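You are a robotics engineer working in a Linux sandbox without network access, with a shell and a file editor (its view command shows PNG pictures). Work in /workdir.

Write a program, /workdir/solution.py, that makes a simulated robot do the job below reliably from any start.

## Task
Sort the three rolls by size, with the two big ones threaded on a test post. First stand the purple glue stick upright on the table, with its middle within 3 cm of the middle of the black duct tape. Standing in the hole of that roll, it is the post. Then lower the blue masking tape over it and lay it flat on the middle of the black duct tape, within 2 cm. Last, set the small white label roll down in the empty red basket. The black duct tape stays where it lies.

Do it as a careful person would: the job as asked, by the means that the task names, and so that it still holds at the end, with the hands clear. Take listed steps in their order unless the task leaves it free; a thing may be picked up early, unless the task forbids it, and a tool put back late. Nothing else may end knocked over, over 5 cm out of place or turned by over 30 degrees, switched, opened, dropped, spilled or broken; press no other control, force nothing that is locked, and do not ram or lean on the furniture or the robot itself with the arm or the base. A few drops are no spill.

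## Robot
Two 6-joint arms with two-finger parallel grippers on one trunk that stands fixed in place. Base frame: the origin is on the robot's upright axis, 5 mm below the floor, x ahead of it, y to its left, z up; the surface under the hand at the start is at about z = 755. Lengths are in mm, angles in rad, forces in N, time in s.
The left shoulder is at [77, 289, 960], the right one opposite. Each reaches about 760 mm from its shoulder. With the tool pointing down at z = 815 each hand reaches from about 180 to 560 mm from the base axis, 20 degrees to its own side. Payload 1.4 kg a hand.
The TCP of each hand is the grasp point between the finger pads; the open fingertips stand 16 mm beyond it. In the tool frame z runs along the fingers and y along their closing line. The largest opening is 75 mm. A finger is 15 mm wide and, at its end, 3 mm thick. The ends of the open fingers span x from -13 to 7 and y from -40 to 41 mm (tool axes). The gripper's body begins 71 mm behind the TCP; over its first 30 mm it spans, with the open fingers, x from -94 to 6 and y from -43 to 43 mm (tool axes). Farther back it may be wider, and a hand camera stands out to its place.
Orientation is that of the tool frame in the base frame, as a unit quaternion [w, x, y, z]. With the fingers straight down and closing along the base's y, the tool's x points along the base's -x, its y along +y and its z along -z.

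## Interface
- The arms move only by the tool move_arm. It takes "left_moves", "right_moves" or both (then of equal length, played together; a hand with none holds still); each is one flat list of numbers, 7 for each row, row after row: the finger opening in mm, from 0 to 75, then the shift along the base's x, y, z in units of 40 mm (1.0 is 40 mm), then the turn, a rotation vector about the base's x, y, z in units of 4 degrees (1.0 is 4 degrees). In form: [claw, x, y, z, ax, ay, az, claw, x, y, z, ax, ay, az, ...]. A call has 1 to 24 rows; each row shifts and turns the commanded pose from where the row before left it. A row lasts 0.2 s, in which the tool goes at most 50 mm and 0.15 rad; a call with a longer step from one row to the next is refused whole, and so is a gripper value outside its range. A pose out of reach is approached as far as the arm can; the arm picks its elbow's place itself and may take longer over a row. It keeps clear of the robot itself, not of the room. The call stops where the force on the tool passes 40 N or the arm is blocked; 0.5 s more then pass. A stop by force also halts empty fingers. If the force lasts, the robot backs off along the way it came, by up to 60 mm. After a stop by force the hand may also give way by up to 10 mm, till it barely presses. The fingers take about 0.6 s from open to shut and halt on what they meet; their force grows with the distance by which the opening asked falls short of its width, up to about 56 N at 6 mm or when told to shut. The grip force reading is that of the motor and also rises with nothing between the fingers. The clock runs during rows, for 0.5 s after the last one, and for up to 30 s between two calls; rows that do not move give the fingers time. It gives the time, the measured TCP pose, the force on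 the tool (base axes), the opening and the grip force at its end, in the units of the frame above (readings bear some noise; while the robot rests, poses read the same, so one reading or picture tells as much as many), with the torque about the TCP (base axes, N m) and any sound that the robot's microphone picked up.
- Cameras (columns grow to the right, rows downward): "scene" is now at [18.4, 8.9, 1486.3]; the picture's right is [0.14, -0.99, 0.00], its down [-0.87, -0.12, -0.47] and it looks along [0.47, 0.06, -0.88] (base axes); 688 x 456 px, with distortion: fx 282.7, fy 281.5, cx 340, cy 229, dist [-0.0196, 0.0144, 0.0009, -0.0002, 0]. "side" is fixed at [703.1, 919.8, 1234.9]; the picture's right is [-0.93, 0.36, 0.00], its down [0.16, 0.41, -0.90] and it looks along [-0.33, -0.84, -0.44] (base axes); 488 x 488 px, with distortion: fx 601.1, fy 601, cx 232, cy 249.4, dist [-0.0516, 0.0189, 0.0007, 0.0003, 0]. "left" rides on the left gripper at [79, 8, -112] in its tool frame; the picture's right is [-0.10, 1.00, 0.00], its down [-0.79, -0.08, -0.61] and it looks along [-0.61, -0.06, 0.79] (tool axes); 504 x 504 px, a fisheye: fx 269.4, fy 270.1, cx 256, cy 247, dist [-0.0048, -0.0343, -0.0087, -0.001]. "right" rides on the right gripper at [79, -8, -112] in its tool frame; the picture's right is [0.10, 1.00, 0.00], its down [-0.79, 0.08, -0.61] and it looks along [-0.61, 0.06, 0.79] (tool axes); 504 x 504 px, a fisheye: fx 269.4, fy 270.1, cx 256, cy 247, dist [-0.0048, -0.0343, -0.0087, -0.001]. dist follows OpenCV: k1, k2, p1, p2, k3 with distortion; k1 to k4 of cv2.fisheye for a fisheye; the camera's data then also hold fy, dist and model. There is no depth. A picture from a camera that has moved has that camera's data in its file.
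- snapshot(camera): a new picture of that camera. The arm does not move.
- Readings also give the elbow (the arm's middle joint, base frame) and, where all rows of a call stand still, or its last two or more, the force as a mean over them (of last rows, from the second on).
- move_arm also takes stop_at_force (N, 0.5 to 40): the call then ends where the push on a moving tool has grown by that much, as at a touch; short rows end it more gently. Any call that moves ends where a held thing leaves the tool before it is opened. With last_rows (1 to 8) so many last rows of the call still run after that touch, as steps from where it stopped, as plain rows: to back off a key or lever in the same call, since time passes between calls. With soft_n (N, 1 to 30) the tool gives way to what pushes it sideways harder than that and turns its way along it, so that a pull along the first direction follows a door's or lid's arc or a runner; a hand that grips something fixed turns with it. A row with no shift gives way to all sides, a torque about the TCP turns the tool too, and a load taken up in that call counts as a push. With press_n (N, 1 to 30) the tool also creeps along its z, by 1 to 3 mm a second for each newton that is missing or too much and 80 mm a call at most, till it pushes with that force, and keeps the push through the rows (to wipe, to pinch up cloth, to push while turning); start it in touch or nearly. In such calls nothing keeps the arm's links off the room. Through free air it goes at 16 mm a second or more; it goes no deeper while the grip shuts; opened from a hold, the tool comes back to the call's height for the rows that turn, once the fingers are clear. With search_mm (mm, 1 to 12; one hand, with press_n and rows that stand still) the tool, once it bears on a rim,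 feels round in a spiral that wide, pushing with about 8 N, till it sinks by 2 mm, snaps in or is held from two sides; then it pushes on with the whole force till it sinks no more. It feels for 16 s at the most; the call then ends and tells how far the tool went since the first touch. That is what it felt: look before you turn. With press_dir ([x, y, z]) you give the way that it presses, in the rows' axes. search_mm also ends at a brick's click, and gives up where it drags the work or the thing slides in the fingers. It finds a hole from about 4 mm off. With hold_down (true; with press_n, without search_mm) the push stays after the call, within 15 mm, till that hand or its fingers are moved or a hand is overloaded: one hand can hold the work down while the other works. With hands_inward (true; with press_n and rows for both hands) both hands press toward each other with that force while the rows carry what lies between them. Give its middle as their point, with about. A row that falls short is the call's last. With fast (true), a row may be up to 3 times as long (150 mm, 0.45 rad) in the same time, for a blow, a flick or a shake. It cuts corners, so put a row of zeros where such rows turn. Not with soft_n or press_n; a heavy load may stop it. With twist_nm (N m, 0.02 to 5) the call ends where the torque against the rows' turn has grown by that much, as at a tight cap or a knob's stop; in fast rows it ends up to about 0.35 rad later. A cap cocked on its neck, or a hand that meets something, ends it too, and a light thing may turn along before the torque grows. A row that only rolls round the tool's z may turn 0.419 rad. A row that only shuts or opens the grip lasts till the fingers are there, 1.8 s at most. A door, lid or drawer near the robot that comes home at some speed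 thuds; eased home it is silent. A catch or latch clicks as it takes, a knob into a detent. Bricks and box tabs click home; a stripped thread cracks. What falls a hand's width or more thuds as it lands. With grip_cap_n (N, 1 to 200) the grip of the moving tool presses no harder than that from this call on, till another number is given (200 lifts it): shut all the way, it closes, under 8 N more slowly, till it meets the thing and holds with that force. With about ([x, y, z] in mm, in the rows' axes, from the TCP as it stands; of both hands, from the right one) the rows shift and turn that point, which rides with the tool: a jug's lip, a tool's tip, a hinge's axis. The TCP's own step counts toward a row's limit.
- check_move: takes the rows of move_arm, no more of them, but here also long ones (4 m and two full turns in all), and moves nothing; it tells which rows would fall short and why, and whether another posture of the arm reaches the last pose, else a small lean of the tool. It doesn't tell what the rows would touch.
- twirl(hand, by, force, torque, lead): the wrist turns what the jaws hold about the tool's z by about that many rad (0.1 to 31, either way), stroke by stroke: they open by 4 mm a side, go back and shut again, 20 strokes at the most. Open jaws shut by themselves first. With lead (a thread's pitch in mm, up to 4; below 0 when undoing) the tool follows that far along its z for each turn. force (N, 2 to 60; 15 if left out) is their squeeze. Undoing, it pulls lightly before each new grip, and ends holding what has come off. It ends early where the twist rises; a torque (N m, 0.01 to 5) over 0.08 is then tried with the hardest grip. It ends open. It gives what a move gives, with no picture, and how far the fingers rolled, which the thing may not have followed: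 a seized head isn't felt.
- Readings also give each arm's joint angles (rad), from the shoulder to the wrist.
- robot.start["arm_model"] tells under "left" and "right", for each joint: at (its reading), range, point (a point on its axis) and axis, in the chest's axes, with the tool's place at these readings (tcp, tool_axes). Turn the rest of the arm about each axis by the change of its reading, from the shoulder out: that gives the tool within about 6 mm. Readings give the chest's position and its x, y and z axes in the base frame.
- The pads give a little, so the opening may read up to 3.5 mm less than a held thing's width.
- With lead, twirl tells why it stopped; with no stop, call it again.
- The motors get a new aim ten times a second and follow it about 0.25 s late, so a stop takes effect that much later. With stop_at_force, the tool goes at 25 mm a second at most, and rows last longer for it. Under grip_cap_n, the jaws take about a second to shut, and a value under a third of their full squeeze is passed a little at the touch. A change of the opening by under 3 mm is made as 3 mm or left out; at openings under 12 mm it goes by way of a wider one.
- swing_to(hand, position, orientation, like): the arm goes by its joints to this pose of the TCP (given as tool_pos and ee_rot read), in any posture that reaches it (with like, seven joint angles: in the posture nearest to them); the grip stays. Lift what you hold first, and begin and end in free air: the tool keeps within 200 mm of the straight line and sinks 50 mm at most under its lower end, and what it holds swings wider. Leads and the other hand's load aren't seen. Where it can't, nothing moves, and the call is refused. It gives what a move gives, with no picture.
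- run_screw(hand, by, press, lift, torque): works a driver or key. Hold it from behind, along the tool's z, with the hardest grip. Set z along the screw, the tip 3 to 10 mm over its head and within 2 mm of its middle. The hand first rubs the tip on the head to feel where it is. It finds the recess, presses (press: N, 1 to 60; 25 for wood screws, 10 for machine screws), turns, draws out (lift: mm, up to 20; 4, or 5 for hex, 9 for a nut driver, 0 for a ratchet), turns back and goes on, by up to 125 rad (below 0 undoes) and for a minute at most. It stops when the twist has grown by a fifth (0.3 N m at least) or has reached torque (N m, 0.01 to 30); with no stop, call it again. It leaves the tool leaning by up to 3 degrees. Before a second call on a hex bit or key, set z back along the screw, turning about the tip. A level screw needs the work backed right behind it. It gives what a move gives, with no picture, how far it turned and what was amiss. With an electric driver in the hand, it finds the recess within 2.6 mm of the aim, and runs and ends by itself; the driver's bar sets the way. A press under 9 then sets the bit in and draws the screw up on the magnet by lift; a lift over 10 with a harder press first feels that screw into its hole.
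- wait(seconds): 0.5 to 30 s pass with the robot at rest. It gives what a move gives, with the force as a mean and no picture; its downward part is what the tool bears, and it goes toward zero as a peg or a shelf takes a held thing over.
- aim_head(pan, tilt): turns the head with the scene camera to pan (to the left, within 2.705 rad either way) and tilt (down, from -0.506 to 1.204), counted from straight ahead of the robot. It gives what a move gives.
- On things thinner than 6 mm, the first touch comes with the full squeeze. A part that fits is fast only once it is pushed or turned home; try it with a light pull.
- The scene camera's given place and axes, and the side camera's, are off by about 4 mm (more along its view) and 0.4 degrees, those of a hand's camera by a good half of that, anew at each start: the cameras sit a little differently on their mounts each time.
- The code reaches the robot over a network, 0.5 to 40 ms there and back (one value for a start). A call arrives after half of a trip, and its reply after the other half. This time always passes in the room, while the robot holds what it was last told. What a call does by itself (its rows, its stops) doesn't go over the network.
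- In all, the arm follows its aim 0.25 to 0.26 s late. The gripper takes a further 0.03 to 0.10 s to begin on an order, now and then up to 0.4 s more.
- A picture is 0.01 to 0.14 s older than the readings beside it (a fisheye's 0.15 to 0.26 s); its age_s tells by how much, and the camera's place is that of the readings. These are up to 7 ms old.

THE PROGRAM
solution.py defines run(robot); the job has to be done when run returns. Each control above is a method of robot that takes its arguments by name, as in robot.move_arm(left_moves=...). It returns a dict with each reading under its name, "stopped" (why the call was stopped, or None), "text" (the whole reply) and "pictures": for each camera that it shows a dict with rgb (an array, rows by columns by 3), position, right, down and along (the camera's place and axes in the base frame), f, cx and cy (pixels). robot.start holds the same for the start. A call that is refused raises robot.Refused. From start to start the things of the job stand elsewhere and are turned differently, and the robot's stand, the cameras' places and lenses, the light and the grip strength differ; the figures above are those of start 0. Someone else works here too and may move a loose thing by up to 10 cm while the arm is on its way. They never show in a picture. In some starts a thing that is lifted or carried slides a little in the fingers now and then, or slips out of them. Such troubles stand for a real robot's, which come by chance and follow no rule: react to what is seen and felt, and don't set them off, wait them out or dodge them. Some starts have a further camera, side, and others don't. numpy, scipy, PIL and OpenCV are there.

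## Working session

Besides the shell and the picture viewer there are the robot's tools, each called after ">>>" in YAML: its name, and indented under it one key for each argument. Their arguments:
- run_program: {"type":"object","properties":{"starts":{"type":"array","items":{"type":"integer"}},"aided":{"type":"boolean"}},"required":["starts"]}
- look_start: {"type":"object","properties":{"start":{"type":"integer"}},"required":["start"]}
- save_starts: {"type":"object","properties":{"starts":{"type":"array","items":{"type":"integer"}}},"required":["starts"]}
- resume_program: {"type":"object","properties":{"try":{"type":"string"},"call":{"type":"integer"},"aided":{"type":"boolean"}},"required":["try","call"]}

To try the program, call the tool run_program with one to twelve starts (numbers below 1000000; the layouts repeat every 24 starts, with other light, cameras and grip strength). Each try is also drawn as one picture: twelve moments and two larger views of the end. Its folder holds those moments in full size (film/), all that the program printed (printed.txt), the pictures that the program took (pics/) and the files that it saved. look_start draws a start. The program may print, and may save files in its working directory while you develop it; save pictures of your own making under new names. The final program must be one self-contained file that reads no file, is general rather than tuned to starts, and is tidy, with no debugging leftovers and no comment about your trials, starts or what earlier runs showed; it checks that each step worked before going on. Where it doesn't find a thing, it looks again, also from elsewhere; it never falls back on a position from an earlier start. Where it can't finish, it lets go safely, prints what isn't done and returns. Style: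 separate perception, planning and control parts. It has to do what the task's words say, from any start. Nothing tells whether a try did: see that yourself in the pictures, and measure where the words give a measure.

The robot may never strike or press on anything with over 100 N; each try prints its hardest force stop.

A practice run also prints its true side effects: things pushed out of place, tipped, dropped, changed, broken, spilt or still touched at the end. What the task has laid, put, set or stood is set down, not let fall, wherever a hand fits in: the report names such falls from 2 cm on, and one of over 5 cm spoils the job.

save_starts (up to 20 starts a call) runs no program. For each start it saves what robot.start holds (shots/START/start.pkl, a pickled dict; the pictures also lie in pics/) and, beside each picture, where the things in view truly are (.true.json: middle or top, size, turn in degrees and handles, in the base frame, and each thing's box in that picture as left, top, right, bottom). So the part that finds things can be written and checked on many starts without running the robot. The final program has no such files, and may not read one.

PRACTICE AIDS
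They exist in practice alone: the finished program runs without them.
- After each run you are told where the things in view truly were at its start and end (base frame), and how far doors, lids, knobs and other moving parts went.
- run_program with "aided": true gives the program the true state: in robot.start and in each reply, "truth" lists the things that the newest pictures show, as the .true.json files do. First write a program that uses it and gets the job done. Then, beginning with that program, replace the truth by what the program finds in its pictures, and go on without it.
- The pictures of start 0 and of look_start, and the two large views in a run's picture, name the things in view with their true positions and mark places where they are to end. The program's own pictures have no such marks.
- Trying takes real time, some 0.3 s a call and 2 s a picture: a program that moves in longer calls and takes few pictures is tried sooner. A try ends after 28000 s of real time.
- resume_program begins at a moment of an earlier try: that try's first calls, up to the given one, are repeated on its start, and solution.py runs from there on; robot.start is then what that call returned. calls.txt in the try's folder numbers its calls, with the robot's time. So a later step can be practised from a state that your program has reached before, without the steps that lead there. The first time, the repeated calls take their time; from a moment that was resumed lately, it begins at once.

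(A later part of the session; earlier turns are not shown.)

>>> run_program:
  starts: [1,2,5,7,8,9,13,14]
  aided: true

```text
start 1: the program ran to its end; ended at 205 s after 165 calls; force stops 0; side effects: none; picture: runs/013_start1/film.png
truly, at the start (base frame, mm): glue stick middle [505.0, -26.0, 799.0], turned -96.0 degrees; sorting table top [555.0, -158.0, 757.0], turned -96.0 degrees; masking tape middle [290.0, -114.0, 770.0], turned 132.0 degrees; duct tape middle [451.0, -129.0, 781.0], turned -96.0 degrees; spare label roll middle [288.0, 279.0, 785.0], turned -136.0 degrees; spare basket top [685.0, 245.0, 761.0], turned 162.0 degrees; glue stick cap middle [505.0, -26.0, 837.0], turned -96.0 degrees; left drawer of the table middle [410.0, 157.0, 662.0], slid to 0.0 (shut 0.0, open 310.0); spare basket middle [685.0, 245.0, 817.0], turned 162.0 degrees
truly, at the end (base frame, mm): glue stick middle [451.0, -132.0, 799.0], turned -63.0 degrees; sorting table top [555.0, -158.0, 757.0], turned -96.0 degrees; masking tape middle [455.0, -137.0, 818.0], turned 104.0 degrees; duct tape middle [451.0, -129.0, 781.0], turned -96.0 degrees; spare label roll middle [578.0, 283.0, 789.0], turned 152.0 degrees; spare basket top [685.0, 245.0, 761.0], turned 162.0 degrees; glue stick cap middle [451.0, -132.0, 837.0], turned -63.0 degrees
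truly, parts that move: left drawer of the table slides from 0 (shut) to 310 (open) mm: 0 at the start, 0 to 0 on the way, 0 at the end
The job is done.

start 2: the program ran to its end; ended at 195 s after 156 calls; force stops 0; side effects: glue stick was dropped, not set down; picture: runs/013_start2/film.png
truly, at the start (base frame, mm): glue stick middle [539.0, -71.0, 785.0], turned -93.0 degrees; sorting table top [604.0, -29.0, 743.0], turned -93.0 degrees; masking tape middle [311.0, -148.0, 756.0], turned 34.0 degrees; duct tape middle [577.0, -203.0, 767.0], turned -93.0 degrees; spare label roll middle [317.0, 210.0, 771.0], turned -137.0 degrees; spare basket top [709.0, 188.0, 747.0], turned -72.0 degrees; glue stick cap middle [539.0, -71.0, 823.0], turned -93.0 degrees; left drawer of the table middle [446.0, 280.0, 648.0], slid to 0.0 (shut 0.0, open 310.0); right drawer of the table middle [414.0, -319.0, 648.0], slid to 0.0 (shut 0.0, open 310.0); spare basket middle [709.0, 188.0, 803.0], turned -72.0 degrees
truly, at the end (base frame, mm): glue stick middle [573.0, -205.0, 785.0], turned -77.0 degrees; sorting table top [604.0, -29.0, 743.0], turned -93.0 degrees; masking tape middle [572.0, -209.0, 804.0], turned 4.0 degrees; duct tape middle [573.0, -206.0, 767.0], turned -94.0 degrees; spare label roll middle [622.0, 264.0, 775.0], turned -63.0 degrees; spare basket top [709.0, 188.0, 747.0], turned -72.0 degrees; right drawer of the table middle [414.0, -319.0, 648.0], slid to 0.0 (shut 0.0, open 310.0); left drawer of the table middle [446.0, 280.0, 648.0], slid to 0.0 (shut 0.0, open 310.0); glue stick cap middle [573.0, -205.0, 823.0], turned -77.0 degrees
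truly, parts that move: left drawer of the table slides from 0 (shut) to 310 (open) mm: 0 at the start, 0 to 0 on the way, 0 at the end; right drawer of the table slides from 0 (shut) to 310 (open) mm: 0 at the start, 0 to 0 on the way, 0 at the end
The job is done.

start 5: the program ran to its end; ended at 183 s after 141 calls; force stops 0; side effects: none; picture: runs/013_start5/film.png
truly, at the start (base frame, mm): glue stick middle [445.0, -187.0, 796.0], turned -96.0 degrees; sorting table top [513.0, -140.0, 754.0], turned -96.0 degrees; masking tape middle [219.0, -251.0, 766.0], turned -163.0 degrees; duct tape middle [477.0, -272.0, 778.0], turned -96.0 degrees; spare label roll middle [252.0, -26.0, 782.0], turned -59.0 degrees; glue stick cap middle [445.0, -187.0, 834.0], turned -96.0 degrees; spare basket middle [599.0, 113.0, 814.0], turned -68.0 degrees
truly, at the end (base frame, mm): glue stick middle [479.0, -272.0, 796.0], turned -64.0 degrees; sorting table top [513.0, -140.0, 754.0], turned -96.0 degrees; masking tape middle [476.0, -273.0, 814.0], turned 76.0 degrees; duct tape middle [476.0, -272.0, 778.0], turned -96.0 degrees; spare label roll middle [640.0, 178.0, 786.0], turned 54.0 degrees; spare basket top [599.0, 113.0, 758.0], turned -68.0 degrees; glue stick cap middle [479.0, -272.0, 834.0], turned -64.0 degrees
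The job is done.

start 7: the program ran to its end; ended at 169 s after 142 calls; force stops 0; side effects: none; picture: runs/013_start7/film.png
truly, at the start (base frame, mm): glue stick middle [592.0, -20.0, 791.0], turned -87.0 degrees; sorting table top [522.0, -44.0, 749.0], turned -87.0 degrees; masking tape middle [306.0, 55.0, 762.0], turned -172.0 degrees; duct tape middle [435.0, -125.0, 773.0], turned -87.0 degrees; spare label roll middle [423.0, 276.0, 777.0], turned 171.0 degrees; spare basket top [683.0, 304.0, 753.0], turned 93.0 degrees; glue stick cap middle [592.0, -20.0, 829.0], turned -87.0 degrees; spare basket middle [683.0, 304.0, 809.0], turned 93.0 degrees
truly, at the end (base frame, mm): glue stick middle [440.0, -123.0, 791.0], turned -173.0 degrees; sorting table top [522.0, -44.0, 749.0], turned -87.0 degrees; masking tape middle [438.0, -123.0, 810.0], turned 94.0 degrees; duct tape middle [435.0, -125.0, 773.0], turned -87.0 degrees; spare label roll middle [625.0, 351.0, 781.0], turned 169.0 degrees; spare basket top [683.0, 304.0, 753.0], turned 93.0 degrees; glue stick cap middle [440.0, -123.0, 829.0], turned -173.0 degrees
The job is done.

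start 8: the program ran to its end; ended at 234 s after 197 calls; force stops 0; side effects: none; picture: runs/013_start8/film.png
truly, at the start (base frame, mm): glue stick middle [563.0, -94.0, 786.0], turned -93.0 degrees; sorting table top [619.0, -202.0, 744.0], turned -93.0 degrees; masking tape middle [392.0, -33.0, 757.0], turned 88.0 degrees; duct tape middle [413.0, -258.0, 768.0], turned -93.0 degrees; spare label roll middle [292.0, 97.0, 772.0], turned 147.0 degrees; spare basket top [645.0, 262.0, 748.0], turned -28.0 degrees; glue stick cap middle [563.0, -94.0, 824.0], turned -93.0 degrees; left drawer of the table middle [462.0, 108.0, 649.0], slid to 0.0 (shut 0.0, open 310.0); right drawer of the table middle [427.0, -491.0, 649.0], slid to 0.0 (shut 0.0, open 310.0)
truly, at the end (base frame, mm): glue stick middle [413.0, -256.0, 786.0], turned 9.0 degrees; sorting table top [619.0, -202.0, 744.0], turned -93.0 degrees; masking tape middle [414.0, -263.0, 805.0], turned 50.0 degrees; duct tape middle [412.0, -258.0, 768.0], turned -93.0 degrees; spare label roll middle [690.0, 252.0, 776.0], turned -141.0 degrees; spare basket top [645.0, 262.0, 748.0], turned -28.0 degrees; glue stick cap middle [413.0, -256.0, 824.0], turned 9.0 degrees; right drawer of the table middle [427.0, -491.0, 649.0], slid to 0.0 (shut 0.0, open 310.0)
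truly, parts that move: left drawer of the table slides from 0 (shut) to 310 (open) mm: 0 at the start, 0 to 0 on the way, 0 at the end; right drawer of the table slides from 0 (shut) to 310 (open) mm: 0 at the start, 0 to 0 on the way, 0 at the end
The job is done.

start 9: the program ran to its end; ended at 245 s after 199 calls; force stops 0; side effects: none; picture: runs/013_start9/film.png
truly, at the start (base frame, mm): glue stick middle [448.0, -177.0, 790.0], turned -96.0 degrees; sorting table top [516.0, -123.0, 748.0], turned -96.0 degrees; masking tape middle [267.0, -146.0, 760.0], turned 97.0 degrees; duct tape middle [508.0, -295.0, 772.0], turned -96.0 degrees; spare label roll middle [260.0, 111.0, 776.0], turned 34.0 degrees; spare basket top [563.0, 162.0, 752.0], turned -72.0 degrees; glue stick cap middle [448.0, -177.0, 828.0], turned -96.0 degrees; spare basket middle [563.0, 162.0, 808.0], turned -72.0 degrees
truly, at the end (base frame, mm): glue stick middle [507.0, -296.0, 790.0], turned 89.0 degrees; sorting table top [516.0, -123.0, 748.0], turned -96.0 degrees; masking tape middle [513.0, -293.0, 808.0], turned 144.0 degrees; duct tape middle [508.0, -295.0, 772.0], turned -96.0 degrees; spare label roll middle [620.0, 194.0, 780.0], turned 92.0 degrees; spare basket top [563.0, 162.0, 752.0], turned -72.0 degrees; glue stick cap middle [507.0, -296.0, 828.0], turned 89.0 degrees
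Not done: set the label roll in the basket.

start 13: the program ran to its end; ended at 177 s after 152 calls; force stops 0; side effects: none; picture: runs/013_start13/film.png
truly, at the start (base frame, mm): glue stick middle [551.0, 10.0, 796.0], turned -85.0 degrees; sorting table top [514.0, -13.0, 754.0], turned -85.0 degrees; masking tape middle [297.0, -56.0, 766.0], turned 71.0 degrees; duct tape middle [559.0, -90.0, 778.0], turned -85.0 degrees; spare label roll middle [359.0, 206.0, 782.0], turned 57.0 degrees; spare basket top [636.0, 349.0, 758.0], turned 87.0 degrees; glue stick cap middle [551.0, 10.0, 834.0], turned -85.0 degrees; spare basket middle [636.0, 349.0, 814.0], turned 87.0 degrees
truly, at the end (base frame, mm): glue stick middle [568.0, -85.0, 796.0], turned -23.0 degrees; sorting table top [514.0, -13.0, 754.0], turned -85.0 degrees; masking tape middle [564.0, -89.0, 814.0], turned -2.0 degrees; duct tape middle [558.0, -91.0, 778.0], turned -86.0 degrees; spare label roll middle [560.0, 294.0, 786.0], turned 72.0 degrees; spare basket top [636.0, 349.0, 758.0], turned 87.0 degrees; spare basket middle [636.0, 349.0, 814.0], turned 87.0 degrees
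The job is done.

start 14: the program ran to its end; ended at 168 s after 128 calls; force stops 0; side effects: none; picture: runs/013_start14/film.png
truly, at the start (base frame, mm): glue stick middle [430.0, 2.0, 800.0], turned -86.0 degrees; sorting table top [568.0, -10.0, 758.0], turned -86.0 degrees; masking tape middle [236.0, 64.0, 770.0], turned -89.0 degrees; duct tape middle [254.0, -109.0, 782.0], turned -86.0 degrees; spare label roll middle [246.0, 256.0, 786.0], turned -59.0 degrees; spare basket top [581.0, 348.0, 762.0], turned -143.0 degrees; glue stick cap middle [430.0, 2.0, 838.0], turned -86.0 degrees; right drawer of the table middle [413.0, -320.0, 663.0], slid to 0.0 (shut 0.0, open 310.0); spare basket middle [581.0, 348.0, 818.0], turned -143.0 degrees
truly, at the end (base frame, mm): glue stick middle [255.0, -111.0, 800.0], turned -173.0 degrees; sorting table top [568.0, -10.0, 758.0], turned -86.0 degrees; masking tape middle [254.0, -104.0, 818.0], turned -86.0 degrees; duct tape middle [254.0, -109.0, 782.0], turned -86.0 degrees; spare label roll middle [664.0, 404.0, 790.0], turned -104.0 degrees; spare basket top [581.0, 348.0, 762.0], turned -143.0 degrees; glue stick cap middle [255.0, -111.0, 838.0], turned -173.0 degrees; right drawer of the table middle [413.0, -320.0, 663.0], slid to 0.0 (shut 0.0, open 310.0); spare basket middle [581.0, 348.0, 818.0], turned -143.0 degrees
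truly, parts that move: right drawer of the table slides from 0 (shut) to 310 (open) mm: 0 at the start, 0 to 0 on the way, 0 at the end; left drawer of the table slides from 0 (shut) to 310 (open) mm: 0 at the start, 0 to 0 on the way, 0 at the end
The job is done.
```

```bash
cd /workdir/dev && python3 sumr.py 13 | sed 's/glue stick slipped out of fingers./slip/g; s/<The job is done.>/OK/; s/<calls.*cpu/cpu/; s/label roll is not where it was./moved/g' | cut -c1-520
```

```text
13.1 | glue@0:r,p30l70o60 G DROP 3 10@5 <slip@5> SEEK glue@7 | glue@8:l,p110l48o35 G aside R SEEK glue@16 | glue@17:l,p65l68o46 G NOFIT R | mask@25:r,p10l18o46 G R | labe@34:l,p28l44o75 G NOFIT R OK cpu 13>
13.2 | glue@0:r,p30l70o60 G DROP 9 10@5 <slip@5> SEEK glue@7 | glue@8:r,p90l85o46 G aside R SEEK glue@16 | glue@17:r,p65l68o46 G NOFITx2 R | mask@27:r,p20l18o46 G R | labe@36:l,p36l44o75 G NOFIT R OK cpu 13>
13.5 | glue@0:r,p10l70o60 G DROP 7 10@4 <slip@4> SEEK glue@6 | glue@7:r,p65l85o46 G NOFITx2 R | mask@16:r,p10l18o46 G R | labe@25:l,p44l34o75 G NOFIT <label roll slipped out of fingers.@29> SEEK labe@31 | labe@32:l,p44l34o75 G R OK cpu 14>
13.7 | glue@0:r,p40l70o60 G slid(16.8,3.4) DROP 1 12@4 <slip@4> SEEK glue@6 | glue@7:r,p65l68o46 G NOFIT R | mask@18:r,p10l18o46 G R | labe@28:l,p28l44o75 G NOFIT R OK cpu 11>
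13.8 | glue@0:r,p30l70o60 G DROP 11 1@4 <slip@4> SEEK glue@6 | glue@7:r,p-20l85o46 <there is no room or reach for right hand.@18> SEEK glue@19 | glue@20:r,p-20l85o46 <there is no room or reach for right hand.@34> SEEK glue@35 | glue@36:r,p-38l85o46 G R gone:glue@43r | mask@44:r,p10l18o46 G R | labe@53:l,p44l34o75 G R OK cpu 25>
13.9 | glue@0:r,p10l70o60 G DROP 2 10@4 <slip@4> SEEK glue@6 | glue@7:r,p110l48o46 G aside R SEEK glue@15 | glue@16:r,p65l85o46 gone:labe@17r G NOFIT R | mask@26:r,p10l18o46 G R | labe@34:l,p36l34o75 G R gone:bask@45s SEEK bask@48 <basket is not to be found.@48> SEEK bask@52 <basket is not to be found.@52> SEEK bask@56 <basket is not to be found.@56> SEEK bask@60 <basket is not to be found.@60> SEEK bask@64 <basket is not to be found.@64> <Not done: set the label roll in the basket.> cpu 37>
13.13 | glue@0:r,p40l70o60 G DROP 11 1@7 <slip@7> SEEK glue@9 | glue@10:r,p38l85o46 G R | mask@24:r,p20l18o46 G R | labe@35:l,p20l34o75 G NOFIT R OK cpu 12>
13.14 | glue@0:r,p20l70o60 G DROP 9 12@5 <slip@5> SEEK glue@7 | glue@8:l,p65l68o46 G NOFIT R | mask@16:r,p0l18o46 G R | labe@25:l,p0l34o75 gone:labe@26l <moved@26> | labe@27:l,p44l34o75 G R OK cpu 15>
```

```bash
cd /workdir/dev && ls && wc -l src/*.py && cat src/00_head.py
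```

```text
a.png
b.png
bk.py
bk2.py
build.sh
c.png
cal.py
col.py
drop.py
drop.sh
drop.tpl
ed.py
exp_base.py
fing.py
fr.py
geo.py
held.py
kin.py
lint.py
logs.py
moved.py
refind.py
sol.py
src
src_ctx3
sumr.py
t1.py
t10.py
t2.py
t3.py
t4.py
t5.py
t6.py
t7.py
t8.py
t9.py
tr.sh
track.py
util.py
viz.py
  434 src/00_head.py
  211 src/10_perception.py
  223 src/20_world.py
  249 src/30_planning.py
  149 src/40_control.py
  291 src/50_job.py
   66 src/90_dev.py
 1623 total
"""Stand the glue stick in the duct tape, thread the masking tape on it, put the label roll in the basket.

The file has five parts: models, perception, planning, control and the job itself.
Lengths are in mm and angles in rad; poses are in the base frame unless a name says otherwise.
"""
from collections import Counter
from dataclasses import dataclass, field, replace
from itertools import chain, combinations, product

import cv2
import numpy as np
from scipy.linalg import block_diag
from scipy.spatial.transform import Rotation

# ======================================================================================
# Models: poses, and the shapes of the things and of the hand
# ======================================================================================

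DEG = np.pi / 180
AHEAD, LEFT, UP = np.eye(3)
FINGERS_DOWN = np.diag([-1.0, 1.0, -1.0])
HEAD = "scene"      # the name of the head's camera


def unit(v):
    v = np.asarray(v, float)
    return v / np.maximum(np.linalg.norm(v, axis=-1, keepdims=True), 1e-9)


def length(v):
    return float(np.linalg.norm(v))


def turn(vector):
    """The rotation matrix of each rotation vector."""
    return Rotation.from_rotvec(np.reshape(vector, (-1, 3))).as_matrix().reshape(np.shape(vector) + (3,))


def turn_vector(matrix):
    return Rotation.from_matrix(matrix).as_rotvec()


def angle_between(a, b):
    return float(np.arctan2(length(np.cross(a, b)), np.dot(a, b)))


def square_to(a):
    """Some unit vector at right angles to a."""
    return unit(np.cross(a, np.eye(3)[np.argmin(np.abs(a))]))


def turn_onto(a, b):
    """The smallest rotation that takes direction a to direction b."""
    pivot = np.cross(a, b)
    return turn(angle_between(a, b) * (unit(pivot) if length(pivot) > 1e-6 else square_to(a)))


def heading(angle):
    """Level unit vector(s) at the given angle(s) from the base's x."""
    angle = np.asarray(angle, float)
    return np.stack([np.cos(angle), np.sin(angle), np.zeros_like(angle)], -1)


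def around(count):
    return np.arange(count) * 2 * np.pi / count


def ramp(value, low, high):
    return np.clip((value - low) / (high - low), 0, 1)


@dataclass(frozen=True, eq=False)
class Pose:
    """A position with an orientation, or an array of them."""
    p: np.ndarray
    R: np.ndarray = field(default_factory=lambda: np.eye(3))

    @staticmethod
    def along(position, axis):
        """The pose with its z along axis and its y level."""
        level = unit(np.cross(UP, axis)) if length(axis[:2]) > 1e-6 else LEFT
        return Pose(np.asarray(position, float), np.column_stack([np.cross(level, axis), level, axis]))

    @staticmethod
    def chain(parts):
        return Pose(np.vstack([part.p.reshape(-1, 3) for part in parts]),
                    np.vstack([part.R.reshape(-1, 3, 3) for part in parts]))

    @property
    def axis(self):
        return self.R[..., 2]

    @property
    def tilt(self):
        return angle_between(self.axis, UP)

    def __len__(self):
        return len(self.p)

    def __getitem__(self, index):
        return Pose(self.p[index], self.R[index])

    def __matmul__(self, other):
        return Pose(self.p + (self.R @ other.p[..., None])[..., 0], self.R @ other.R)

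    def inverse(self):
        return Pose(-self.p @ self.R, self.R.T)

    def to_base(self, points):
        origin = self.p if self.p.ndim == 1 else self.p[..., None, :]
        return np.asarray(points) @ np.swapaxes(self.R, -1, -2) + origin

    def to_local(self, points):
        return (np.asarray(points) - self.p) @ self.R

    def shifted(self, shift):
        p = self.p + shift
        return Pose(p, np.broadcast_to(self.R, p.shape + (3,)).copy())

    def turned(self, rotation, centre):
        return Pose(centre + rotation @ (self.p - centre), rotation @ self.R)

    def offset_from(self, other):
        """How far it is from the other, seen from above, and by what angle it is turned against it."""
        cosine = (np.einsum("...ij,...ij", self.R, other.R) - 1) / 2
        return np.linalg.norm((self.p - other.p)[..., :2], axis=-1), np.arccos(np.clip(cosine, -1, 1))

    def line_to(self, other, spacing):
        """Poses along the straight way to the other, both ends included."""
        twist = turn_vector(other.R @ self.R.T)
        count = int(max(length(other.p - self.p), 250 * length(twist)) / spacing) + 2
        share = np.linspace(0, 1, count)[:, None]
        return Pose(self.p + share * (other.p - self.p), turn(share * twist) @ self.R)


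# Colour channels of a picture. An edge of a model names the one that falls across it.
BLUE, PURPLE, RED, BLACK, PALE, LIGHT = range(6)


class Outline:
    """Points on the edges of a model, each with the step to the next one and the way outward."""

    def __init__(self, plain, faint=()):
        """Takes strokes of (channel, points along an edge, outward direction); faint ones often don't show."""
        strokes = [(c, p, np.broadcast_to(o, p.shape)) for c, p, o in (*plain, *faint)]
        counts = [len(p) - 1 for _, p, _ in strokes]
        self.points = np.vstack([(p[1:] + p[:-1]) / 2 for _, p, _ in strokes])
        self.steps = np.vstack([p[1:] - p[:-1] for _, p, _ in strokes])
        self.outward = unit(np.vstack([o[1:] + o[:-1] for _, _, o in strokes]))
        self.channels = np.repeat([c for c, _, _ in strokes], counts)
        self.worth = np.repeat([1] * len(plain) + [0.35] * len(faint), counts)


def line(start, end, spacing):
    start, end = np.asarray(start, float), np.asarray(end, float)
    return np.linspace(start, end, int(length(end - start) / spacing) + 2)


def box_distance(*excess):
    """Signed distance to a box, from how far a point lies beyond each pair of its faces."""
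    excess = np.stack(excess, -1)
    return np.linalg.norm(np.maximum(excess, 0), axis=-1) + np.minimum(excess.max(-1), 0)


def box_points(low, high, spacing):
    """Points spread over the faces of a box."""
    points = np.array(list(product(*(line([a], [b], spacing)[:, 0] for a, b in zip(low, high)))))
    return points[((points == low) | (points == high)).any(1)]


@dataclass(frozen=True, eq=False)
class Cylinder:
    """A roll or the stick, about its own z axis, with the origin in its middle."""
    name: str
    radius: float
    bore: float
    height: float
    bands: tuple = ()      # (channel, from, to): coloured stretches of its side, counted from its foot
    circles: tuple = ()    # (channel, radius, +1 if the channel falls outward else -1) on its end faces
    postures: tuple = ()   # (tilt in degrees, height of its lowest point): ways in which it may rest
    fillet: float = 0.0    # radius of its rounded edges
    gloss: tuple = (0, 0)  # up to this height its side mirrors the table, when seen at less than this angle

    @property
    def size(self):
        return np.hypot(self.radius, self.height / 2)

    @property
    def reversible(self):
        return len(self.bands) == 1

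    @property
    def patch(self):
        """Channel, radius and place along its axis of its most telling patch of colour."""
        channel, low, high = self.bands[-1]
        return channel, self.radius + 3, (low + high - self.height) / 2

    def orientations(self, tilt):
        count = 1 if tilt == 0 else 8
        bearings = around(count) / (2 if tilt == 90 and self.reversible else 1)
        return turn(tilt * DEG * heading(bearings))

    def depth(self, axis):
        """How far its lowest point lies under its middle."""
        return abs(axis[2]) * self.height / 2 + length(axis[:2]) * self.radius

    def distance(self, points):
        """Signed distance from points in its own frame."""
        r = np.hypot(points[..., 0], points[..., 1])
        across = np.maximum(r - self.radius, self.bore - r) if self.bore else r - self.radius
        return box_distance(across, np.abs(points[..., 2]) - self.height / 2)

    def surface(self):
        """Points spread over its sides, in its own frame."""
        levels = line([-self.height / 2], [self.height / 2], 26)[:, 0]
        return np.vstack([r * heading(around(int(r * 0.35) + 3)) + z * UP
                          for r in (self.radius, self.bore) if r for z in levels])

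    def outline(self, eye, spacing):
        """The edges that show from eye, in its own frame."""
        facing, away = np.arctan2(eye[1], eye[0]), length(eye[:2])
        graze = np.arccos(self.radius / max(away, self.radius))
        mirrored = self.gloss[0] if away - self.radius < self.gloss[1] * length(eye) else 0

        def arc(radius, start, end):
            return heading(facing + line([start], [end], spacing / radius)[:, 0])

        plain, faint = [], []
        for channel, low, high in self.bands:
            strokes = plain if high == self.height > self.gloss[0] else faint
            low, high = max(low, mirrored) - self.height / 2, high - self.height / 2
            for level, side in ((low, -1), (high, 1)):
                is_end = side * level >= self.height / 2
                faces_eye = is_end and side * (eye[2] - level) > 0
                out = arc(self.radius, *((graze, 2 * np.pi - graze) if faces_eye else (-graze, graze)))
                points, slope = self.radius * out + level * UP, out * is_end + side * UP
                grazed = unit(out * abs(eye[2] - level) + side * np.abs(self.radius - out @ eye)[:, None] * UP)
                points += is_end * self.fillet * (grazed - slope)
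                (plain if faces_eye else strokes).append((channel, points, slope))
            if graze > 0:
                for out in heading([facing - graze, facing + graze]):
                    strokes.append((channel, self.radius * out + line(low * UP, high * UP, spacing), out))
        if (abs(eye[2]) - self.height / 2) * self.radius > 1.6 * spacing * away:
            for channel, radius, sense in self.circles:
                out = arc(radius, -graze, graze) if radius == self.radius else arc(radius, -np.pi, np.pi)
                points = radius * out + np.sign(eye[2]) * self.height / 2 * UP
                (faint if radius == self.radius else plain).append((channel, points, sense * out))
        return Outline(plain, faint)


class Basket:
    """A box with round corners, sloping walls and a lip, with the origin in its middle."""
    name = "basket"
    height, floor, size = 110.0, 4.0, 250.0
    core = np.array([141.0, 102.0])     # half the distance between the centres of its corners
    foot, lip = 25.0, 55.0              # how far it reaches beyond them, below and above
    patch = RED, 170.0, 0.0
    postures = ((0, 0),)

    def orientations(self, tilt):
        return turn(around(8)[:, None] / 2 * UP)

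    def depth(self, axis):
        return self.height / 2

    def beyond_floor(self, points):
        """How far points lie outside the edge of its floor, seen from above."""
        return box_distance(*(np.abs(points[..., k]) - self.core[k] for k in (0, 1))) - self.foot

    def distance(self, points):
        out, z = self.beyond_floor(points), points[..., 2] + self.height / 2
        handle = 10 * (np.abs(points[..., 1]) < 75)
        floor = box_distance(out, z - self.floor)
        wall = box_distance(np.abs(out - 0.15 * z + 2) - 3, z - self.height)
        lip = box_distance(np.abs(out - 23) - 9, np.maximum(z - self.height - handle, 92 - z))
        return np.minimum(floor, np.minimum(wall, lip))

    def outline(self, eye, spacing):
        """The foot of each wall that faces eye, and the lip of each other one."""
        strokes = []
        for out in heading(around(4)):
            half = abs(self.core @ out[:2])
            reach = np.cross(UP, out) * (abs(self.core[::-1] @ out[:2]) + 10)
            foot = (half + self.foot) * out - self.height / 2 * UP
            lip = (half + self.lip) * out + (self.height / 2 - 4) * UP
            faces_eye = np.cross(lip - foot, eye - foot) @ np.cross(UP, out) > 0
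            middle, slope = (foot, out - UP) if faces_eye else (lip, out + UP)
            strokes.append((RED, line(middle - reach, middle + reach, spacing), slope))
        return Outline(strokes)


STICK = Cylinder("glue stick", 12.2, 0, 97, bands=((PURPLE, 0, 24), (PALE, 24, 58.5), (PURPLE, 58.5, 97)),
                 postures=((0, 0), (90, 0), (45, 0), (90, 40)), fillet=1.3, gloss=(18, 0.5))
MASKING = Cylinder("masking tape", 56, 38, 25, bands=((BLUE, 0, 25),), circles=((BLUE, 41, -1),),
                   postures=((0, 0), (0, 48), (30, 10), (90, 0)))
DUCT = Cylinder("duct tape", 57.5, 38, 48, bands=((BLACK, 0, 48),), circles=((PALE, 57.5, 1), (BLACK, 41, -1)),
                postures=((0, 0),), gloss=(48, 0.33))
LABEL = Cylinder("label roll", 34, 12, 56, bands=((PALE, 0, 56),), circles=((LIGHT, 34, 1), (LIGHT, 13, -1)),
                 postures=((0, 0), (90, 0)))
BASKET = Basket()
THINGS = BASKET, MASKING, DUCT, LABEL, STICK


@dataclass(frozen=True, eq=False)
class Body:
    """A shape at a pose."""
    shape: object
    pose: Pose

    @property
    def foot(self):
        """Height of its lowest point."""
        return self.pose.p[2] - self.shape.depth(self.pose.axis)

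    @property
    def top(self):
        return 2 * self.pose.p[2] - self.foot

    def distance(self, points):
        return self.shape.distance(self.pose.to_local(points))

    def carried(self, tool):
        """Where a body given in the tool frame is."""
        return Body(self.shape, tool @ self.pose)


@dataclass(frozen=True)
class Hand:
    """The gripper at an opening, in the tool frame."""
    opening: float
    SECTIONS = ((15, -4, 3), (0, -17, 5.5), (-13, -29, 8), (-28, -42, 14), (-44, -57, 21), (-56, -90, 24))
    BACK = 6.5      # a section of a finger: its z, the x of its slanted edge, its thickness; BACK is its other x

    def finger(self, side, sections):
        return np.array([(x, side * (self.opening / 2 + out), z) for z, front, thickness in sections
                         for x in line([front], [self.BACK], 20)[:, 0] for out in (0, thickness)])

    def parts(self):
        """Points on each of its convex parts, the camera last."""
        fingers = [self.finger(side, sections) for side in (1, -1)
                   for sections in (self.SECTIONS[:3], self.SECTIONS[2:5], self.SECTIONS[4:])]
        palm = box_points((-94, -43, -90), (6, 43, -66), 26)
        motor = np.vstack([31 * heading(around(8)) + (-44, 0, z) for z in range(-115, -250, -40)])
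        stalk = line((-10, 0, -108), (70, 0, -115), 12)
        return [*fingers, palm, motor, stalk, box_points((69, -22, -137), (103, 22, -103), 24)]

    def surface(self):
        return np.unique(np.vstack(self.parts()), axis=0)

    def outline(self, eye, spacing):
        """The edges of the fingers as the hand's own camera sees them."""
        edges = (((6.5, 3.2, 11), (6.5, 7.5, -12.9), (0, 1, 0)),
                 ((6.5, 7.5, -12.9), (6.5, 21.3, -46), (0, 1, 0)),
                 ((-7.4, -0.4, 11), (-42.7, 1.7, -28), (0, -1, 0)),
                 ((6.5, 0.3, 14), (6.5, 2.3, 14), (0, 0, 1)))
        return Outline([(BLACK, (line(start, end, spacing) + (0, self.opening / 2, 0)) * mirror, out * mirror)
                        for mirror in np.array([(1, 1, 1), (1, -1, 1)]) for start, end, out in edges])


ARM_FOOT = Cylinder("foot of an arm", 55, 0, 150)
PLATE = np.array([(-100.0, -480.0, 797.0), (165.0, 480.0, 859.0)])     # corners of the plate that bears the arms


class Kinematics:
    """One arm's links and joint ranges, and how its hand truly leans against its readings."""
    SHOULDER_OUT, SHOULDER_HEIGHT, UPPER_ARM, FOREARM, WRIST_LINK = 20.0, 960.0, 264.0, 252.2, 74.0
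    FOREARM_KINK, FOREARM_RADIUS = 0.24, 60.0
    WRIST = np.array([-44.0, 0.0, -166.3])      # in the tool frame
    # bearing, upper arm from upright, elbow bend, wrist pitch, sideways tilt, roll
    LOWEST = np.array([-1.8, -1.0, 0.0, -1.536, -1.3, -2.059])
    HIGHEST = np.array([1.8, 2.0, 2.72, 1.536, 1.3, 2.059])

    def __init__(self, foot):
        self.foot = foot * (1, 1, 0)
        self.lean = np.zeros(3)     # a rotation vector in axes that swing round with the arm
        self.lean_doubt = 5 * DEG

    def swing(self, position):
        out = position - self.foot
        return turn(np.arctan2(out[..., 1:2], out[..., :1]) * UP)

    def leaned(self, tool, sense=1):
        """The true pose for a pose as read, or with sense -1 the other way round."""
        return Pose(tool.p, turn(self.swing(tool.p) @ self.lean * sense) @ tool.R)

    def learn_lean(self, tool, twist, doubt):
        """Take in the twist that would make the table look level; return the rotation adopted."""
        share = self.lean_doubt ** 2 / (self.lean_doubt ** 2 + doubt ** 2)
        self.lean = self.lean + share * twist @ self.swing(tool.p)
        self.lean_doubt = np.hypot(np.sqrt(share) * doubt, 0.8 * DEG)
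        return turn(share * twist)

    def joints(self, tool):
        tool = self.leaned(tool, -1)
        wrist = tool.p + tool.R @ self.WRIST
        out = wrist - self.foot
        R = np.swapaxes(self.swing(wrist), -1, -2) @ tool.R
        pitch = np.arctan2(R[..., 0, 2], -R[..., 2, 2])
        ahead = np.cos(pitch)[..., None] * R[..., 0, :] + np.sin(pitch)[..., None] * R[..., 2, :]
        reach = np.hypot(out[..., 0], out[..., 1]) - self.SHOULDER_OUT - self.WRIST_LINK * np.sin(pitch)
        rise = out[..., 2] - self.SHOULDER_HEIGHT + self.WRIST_LINK * np.cos(pitch)
        a, b = self.UPPER_ARM, self.FOREARM
        bend = np.arccos(np.clip((reach ** 2 + rise ** 2 - a * a - b * b) / (2 * a * b), -1, 1))
        upper = np.arctan2(reach, rise) - np.arctan2(b * np.sin(bend), a + b * np.cos(bend))
        return np.stack([np.arctan2(out[..., 1], out[..., 0]), upper, bend,
                         np.pi - self.FOREARM_KINK - pitch - upper - bend,
                         np.arcsin(R[..., 1, 2].clip(-1, 1)), np.arctan2(-ahead[..., 1], -ahead[..., 0])], -1)

    def link_ends(self, joints):
        """Where the elbow, the end of the forearm and the wrist are."""
        slopes = np.cumsum(joints[..., 1:4, None] + [[0], [0], [self.FOREARM_KINK]], -2)
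        out = heading(joints[..., :1])
        links = [[self.UPPER_ARM], [self.FOREARM], [self.WRIST_LINK]] * (np.sin(slopes) * out + np.cos(slopes) * UP)
        shoulder = self.foot + self.SHOULDER_OUT * out + self.SHOULDER_HEIGHT * UP
        return np.moveaxis(shoulder + np.cumsum(links, -2), -2, 0)

    def tool(self, joints):
        bearing, upper, bend, wrist_pitch, tilt, roll = np.moveaxis(joints, -1, 0)[..., None]
        pitch = np.pi - self.FOREARM_KINK - wrist_pitch - upper - bend
        R = turn(bearing * UP) @ turn(-pitch * LEFT) @ turn(tilt * AHEAD) @ turn(roll * UP) @ FINGERS_DOWN
        return self.leaned(Pose(self.link_ends(joints)[2] - R @ self.WRIST, R))

    def forearm(self, tool):
        """Points along the middle of the forearm and the wrist."""
        elbow, end, wrist = self.link_ends(self.joints(tool))
        return np.stack([wrist, *np.linspace(end, elbow, 6)[:4]], -2)

    def slack(self, tool):
        """How far the joint nearest to an end of its range is from it. A slight bend of the elbow counts little."""
        joints = self.joints(tool)
        slack = np.minimum(joints - self.LOWEST, self.HIGHEST - joints).min(-1)
        return np.minimum(slack, 0.43 * joints[..., 2] ** 2)
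```

```bash
cd /workdir/dev && cat src/10_perception.py
```

```text
# ======================================================================================
# Perception: fit the outlines of the models to pictures
# ======================================================================================

class Lens:
    """Maps between directions in a camera's frame and pixels."""

    def __init__(self, data):
        self.focus = np.array([data["f"], data.get("fy", data["f"])], float)
        self.centre = np.array([data["cx"], data["cy"]], float)
        self.fisheye = data.get("model") == "fisheye"
        self.dist = np.asarray(data.get("dist", np.zeros(5)), float)
        self.widest = (58 if self.fisheye else 62) * DEG

    def project(self, points):
        across = np.maximum(np.hypot(points[..., 0], points[..., 1]), 1e-9)
        angle = np.minimum(np.arctan2(across, points[..., 2]), 75 * DEG)
        if self.fisheye:
            radius = angle * np.polyval(np.r_[self.dist[::-1], 1], angle ** 2)
            return points[..., :2] * (radius / across)[..., None] * self.focus + self.centre
        k1, k2, p1, p2, k3 = self.dist
        x, y = (points[..., k] * np.tan(angle) / across for k in (0, 1))
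        r2 = x * x + y * y
        gain = np.polyval([k3, k2, k1, 1], r2)
        flat = np.stack([x * gain + 2 * p1 * x * y + p2 * (r2 + 2 * x * x),
                         y * gain + 2 * p2 * x * y + p1 * (r2 + 2 * y * y)], -1)
        return flat * self.focus + self.centre


def colour_channels(rgb):
    """The channels BLUE to LIGHT, scaled so that a clear edge is a step of about 1."""
    r, g, b = cv2.split(cv2.GaussianBlur(rgb, (0, 0), 0.8) + 4)
    reddish, bluish = np.log(r / g), np.log(b / g)
    red = ramp(reddish, 0.3, 0.7) * (bluish < 0.2)
    blue = ramp(np.minimum(bluish, -1.5 * reddish), 0.08, 0.28)
    return [blue,
            ramp(np.minimum(bluish, 2 * reddish), 0.08, 0.28),
            cv2.morphologyEx(red, cv2.MORPH_CLOSE, np.ones((7, 7), np.uint8)),
            -np.log(np.maximum(1.5 * r + 0.5 * g - b, 0.5 * g)) / 0.5 - 4 * blue,
            np.log(b * b / r) / 0.4,
            np.log(r + g) / 0.4]


def sample(image, pixels):
    """Values of an image at a two-dimensional array of pixels."""
    return cv2.remap(image, pixels.astype(np.float32), None, cv2.INTER_LINEAR,
                     borderMode=cv2.BORDER_REPLICATE)


class Picture:
    """A picture, the pose of its camera and how far each pixel sees before the robot is in the way."""

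    def __init__(self, data, close=False):
        self.close = close      # taken by a hand: good for heights, but less sure of which way is up
        self.lens = Lens(data)
        axes = np.array([data["right"], data["down"], data["along"]], float).T
        self.eye = Pose(np.array(data["position"], float), Rotation.from_matrix(axes).as_matrix())
        self.rgb = cv2.GaussianBlur(np.asarray(data["rgb"], np.float32), (0, 0), 0.6)
        self.channels = colour_channels(self.rgb)
        rim = self.lens.project(np.array([np.sin(self.lens.widest), 0, np.cos(self.lens.widest)]))
        rows, columns = np.indices(self.rgb.shape[:2])
        off_centre = np.hypot(columns - self.lens.centre[0], rows - self.lens.centre[1])
        self.sight = np.where(off_centre < length(rim - self.lens.centre), np.inf, 0)

    def project(self, points):
        return self.lens.project(self.eye.to_local(points))

    def scale(self, point):
        """Pixels per mm at a point."""
        return self.lens.focus[0] / length(point - self.eye.p)

    def block(self, points):
        """Mark what lies behind the convex body around these points as not seen."""
        if unit(self.eye.to_local(points))[:, 2].max() < np.cos(self.lens.widest):
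            return
        hull = cv2.convexHull(np.round(self.project(points)).astype(np.int32))
        mask = cv2.fillConvexPoly(np.zeros(self.sight.shape, np.uint8), hull, 1)
        mask = cv2.polylines(mask, [hull], True, 1, 3) > 0
        self.sight[mask] = np.minimum(self.sight[mask], np.linalg.norm(points - self.eye.p, axis=1).max())

    def block_plate(self):
        ends = line(PLATE[0, 1:2], PLATE[1, 1:2], 40)[:, 0]
        for strip in zip(ends, ends[1:]):
            self.block(np.array(list(product(PLATE[:, 0], strip, PLATE[:, 2]))))

    def shows(self, points, pixels=None):
        """Whether the view reaches as far as the points, at their own pixels or at the given ones."""
        pixels = self.project(points) if pixels is None else pixels
        rows, columns = self.sight.shape
        u, v = np.round(pixels[..., 0]).astype(int), np.round(pixels[..., 1]).astype(int)
        sight = self.sight[v.clip(0, rows - 1), u.clip(0, columns - 1)]
        return ((u > 2) & (v > 2) & (u < columns - 3) & (v < rows - 3)
                & (sight > np.linalg.norm(points - self.eye.p, axis=-1)))

    def find_patches(self, channel, radius, height, count):
        """Points at a height around which a disc is higher in the channel than its surroundings."""
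        cell = max(radius / 8, 3.0)
        grid = np.stack(np.meshgrid(np.arange(150, 900, cell), np.arange(-750, 750, cell), [height]), -1)[:, :, 0]
        pixels = self.project(grid)
        shown = self.shows(grid, pixels).astype(np.float32)
        if shown.sum() < 20:
            return []
        values = sample(self.channels[channel], pixels)
        usual = 0 if channel in (BLUE, PURPLE, RED) else np.median(values[shown > 0])
        values = np.clip(values - usual, -0.3, 1.5) * shown
        half = int(1.4 * radius / cell)
        away = np.hypot(*np.mgrid[-half:half + 1, -half:half + 1]) * cell / radius
        disc, surroundings = away < 1, (away > 1.1) & (away < 1.4)
        contrast = cv2.filter2D(values, -1, disc / disc.sum() - surroundings / surroundings.sum(),
                                borderType=cv2.BORDER_CONSTANT)
        points, least = [], max(0.06, 0.3 * contrast.max())
        while len(points) < count and contrast.max() > least:
            points.append(grid.reshape(-1, 3)[contrast.argmax()])
            contrast[np.linalg.norm(grid - points[-1], axis=-1) < 1.5 * radius] = 0
        return points

    def find_edges(self, points, normals, channels, reach):
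        """Along each normal, the offset of the nearest clear fall of its channel, and how clear it is."""
        steps = int(2 * reach) + 1
        offsets = np.arange(-steps - 4, steps + 5) / 2
        probes = self.project(points)[:, None] + offsets[None, :, None] * normals[:, None]
        profile = np.empty(probes.shape[:2], np.float32)
        for channel in np.unique(channels):
            profile[channels == channel] = sample(self.channels[channel], probes[channels == channel])
        fall = profile[:, :-8] - profile[:, 8:]
        backlit = self.close & (channels == PALE)       # from low down, a bright wall may be behind it
        fall = np.clip(np.maximum(fall, -0.7 * fall * backlit[:, None]), 0, 1)
        sideways = normals[:, None, ::-1] * [1, -1]
        colour = sum(sample(self.rgb, probes + k * sideways) for k in (-1, 0, 1))
        sharp = np.linalg.norm(colour[:, 2:-6] - colour[:, 6:-2], axis=-1)
        offsets = offsets[4:-4]
        nearness = 1 / (1 + (offsets / reach) ** 2)
        peak = np.zeros_like(sharp, bool)
        peak[:, 1:-1] = (sharp[:, 1:-1] >= sharp[:, :-2]) & (sharp[:, 1:-1] > sharp[:, 2:])
        merit = peak * fall * np.sqrt(sharp) * nearness * self.shows(points[:, None], probes[:, 4:-4])
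        each, best = np.arange(len(points)), merit.argmax(1).clip(1, len(offsets) - 2)
        before, at, after = (sharp[each, best + k] for k in (-1, 0, 1))
        between = np.clip((after - before) / np.maximum(2 * (2 * at - before - after), 1e-6), -0.5, 0.5)
        return offsets[best] + between / 2, fall[each, best] * (merit[each, best] > 0)


@dataclass(frozen=True, eq=False)
class Fit:
    """How well a body explains a picture."""
    body: Body
    matched: float        # length in pixels of its outline that lies on edges
    shown: float          # length in pixels of its outline that is not hidden
    whole: float
    spread: np.ndarray    # covariance of its shift and its turn

    @property
    def quality(self):
        return self.matched / max(self.shown, 1)

    @property
    def share(self):
        return self.shown / max(self.whole, 1)

    @property
    def merit(self):
        return self.matched - 0.5 * (self.shown - self.matched)


def unhidden(points, eye, bodies):
    """Which points show from eye past the bodies."""
    clear = np.ones(len(points), bool)
    rays = unit(eye - points)
    for body in bodies:
        size = body.shape.size
        nearest = np.einsum("ij,ij->i", body.pose.p - points, rays)
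        close = np.linalg.norm(points + nearest[:, None] * rays - body.pose.p, axis=1) < size
        if close.any():
            reach = np.clip(nearest[close, None] + np.linspace(-size, size, 25), 3, length(eye - points[0]))
            probes = points[close, None] + reach[..., None] * rays[close, None]
            clear[close] &= body.distance(probes).min(1) > 0.5
    return clear


def fit_outline(picture, guess, shift_doubt, turn_doubt, reach, others=(), axes=np.eye(3)):
    """Move a guessed body until its outline lies on the picture's edges.

    The doubts say how far off the guess may be, along and about each of the axes. Edges are first sought
    within reach (mm), then ever more narrowly. The other bodies may hide parts of it.
    """
    prior = block_diag(*(axes / np.square(doubt) @ axes.T for doubt in (shift_doubt, turn_doubt)))
    shape, pose = guess.shape, guess.pose
    scale = picture.scale(pose.p)
    for width in [*np.geomspace(np.clip(reach * scale, 3, 30), 2, 6), 2, 2]:
        outline = shape.outline(pose.to_local(picture.eye.p), 3 / scale)
        points = pose.to_base(outline.points)
        pixels = picture.project(points)
        slopes = np.stack([picture.project(points + d) - pixels for d in np.eye(3) / 10], -1) * 10
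        steps = np.einsum("nij,nj->ni", slopes, outline.steps @ pose.R.T)
        normals = unit(steps[:, ::-1] * [1, -1])
        normals *= np.sign(np.einsum("ni,nij,nj->n", normals, slopes, outline.outward @ pose.R.T))[:, None]
        spans = np.linalg.norm(steps, axis=1)
        shown = spans * (picture.shows(points, pixels) & unhidden(points, picture.eye.p, others))
        misses, clarity = picture.find_edges(points, normals, outline.channels, width)
        pulls = np.einsum("ni,nij->nj", normals, slopes)
        pulls = np.hstack([pulls, np.cross(points - pose.p, pulls)])
        moved = np.r_[pose.p - guess.pose.p, turn_vector(pose.R @ guess.pose.R.T)]
        step = np.zeros(6)
        for tolerance in (width, width / 2, width / 3, width / 3):
            weights = shown / 3 * ramp(clarity, 0.1, 0.6) / (1 + ((misses - pulls @ step) / tolerance) ** 2) ** 2
            firmness = pulls.T @ (weights[:, None] * pulls) + prior * (width / 2) ** 2
            step = np.linalg.solve(firmness, pulls.T @ (weights * misses) - prior @ moved * (width / 2) ** 2)
        pose = Pose(pose.p + step[:3], turn(step[3:]) @ pose.R)
    matched = shown * ((clarity > 0.2) & (np.abs(misses - pulls @ step) < 1.2))
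    return Fit(Body(shape, pose), *([matched, shown, spans] @ outline.worth), np.linalg.inv(firmness))
```

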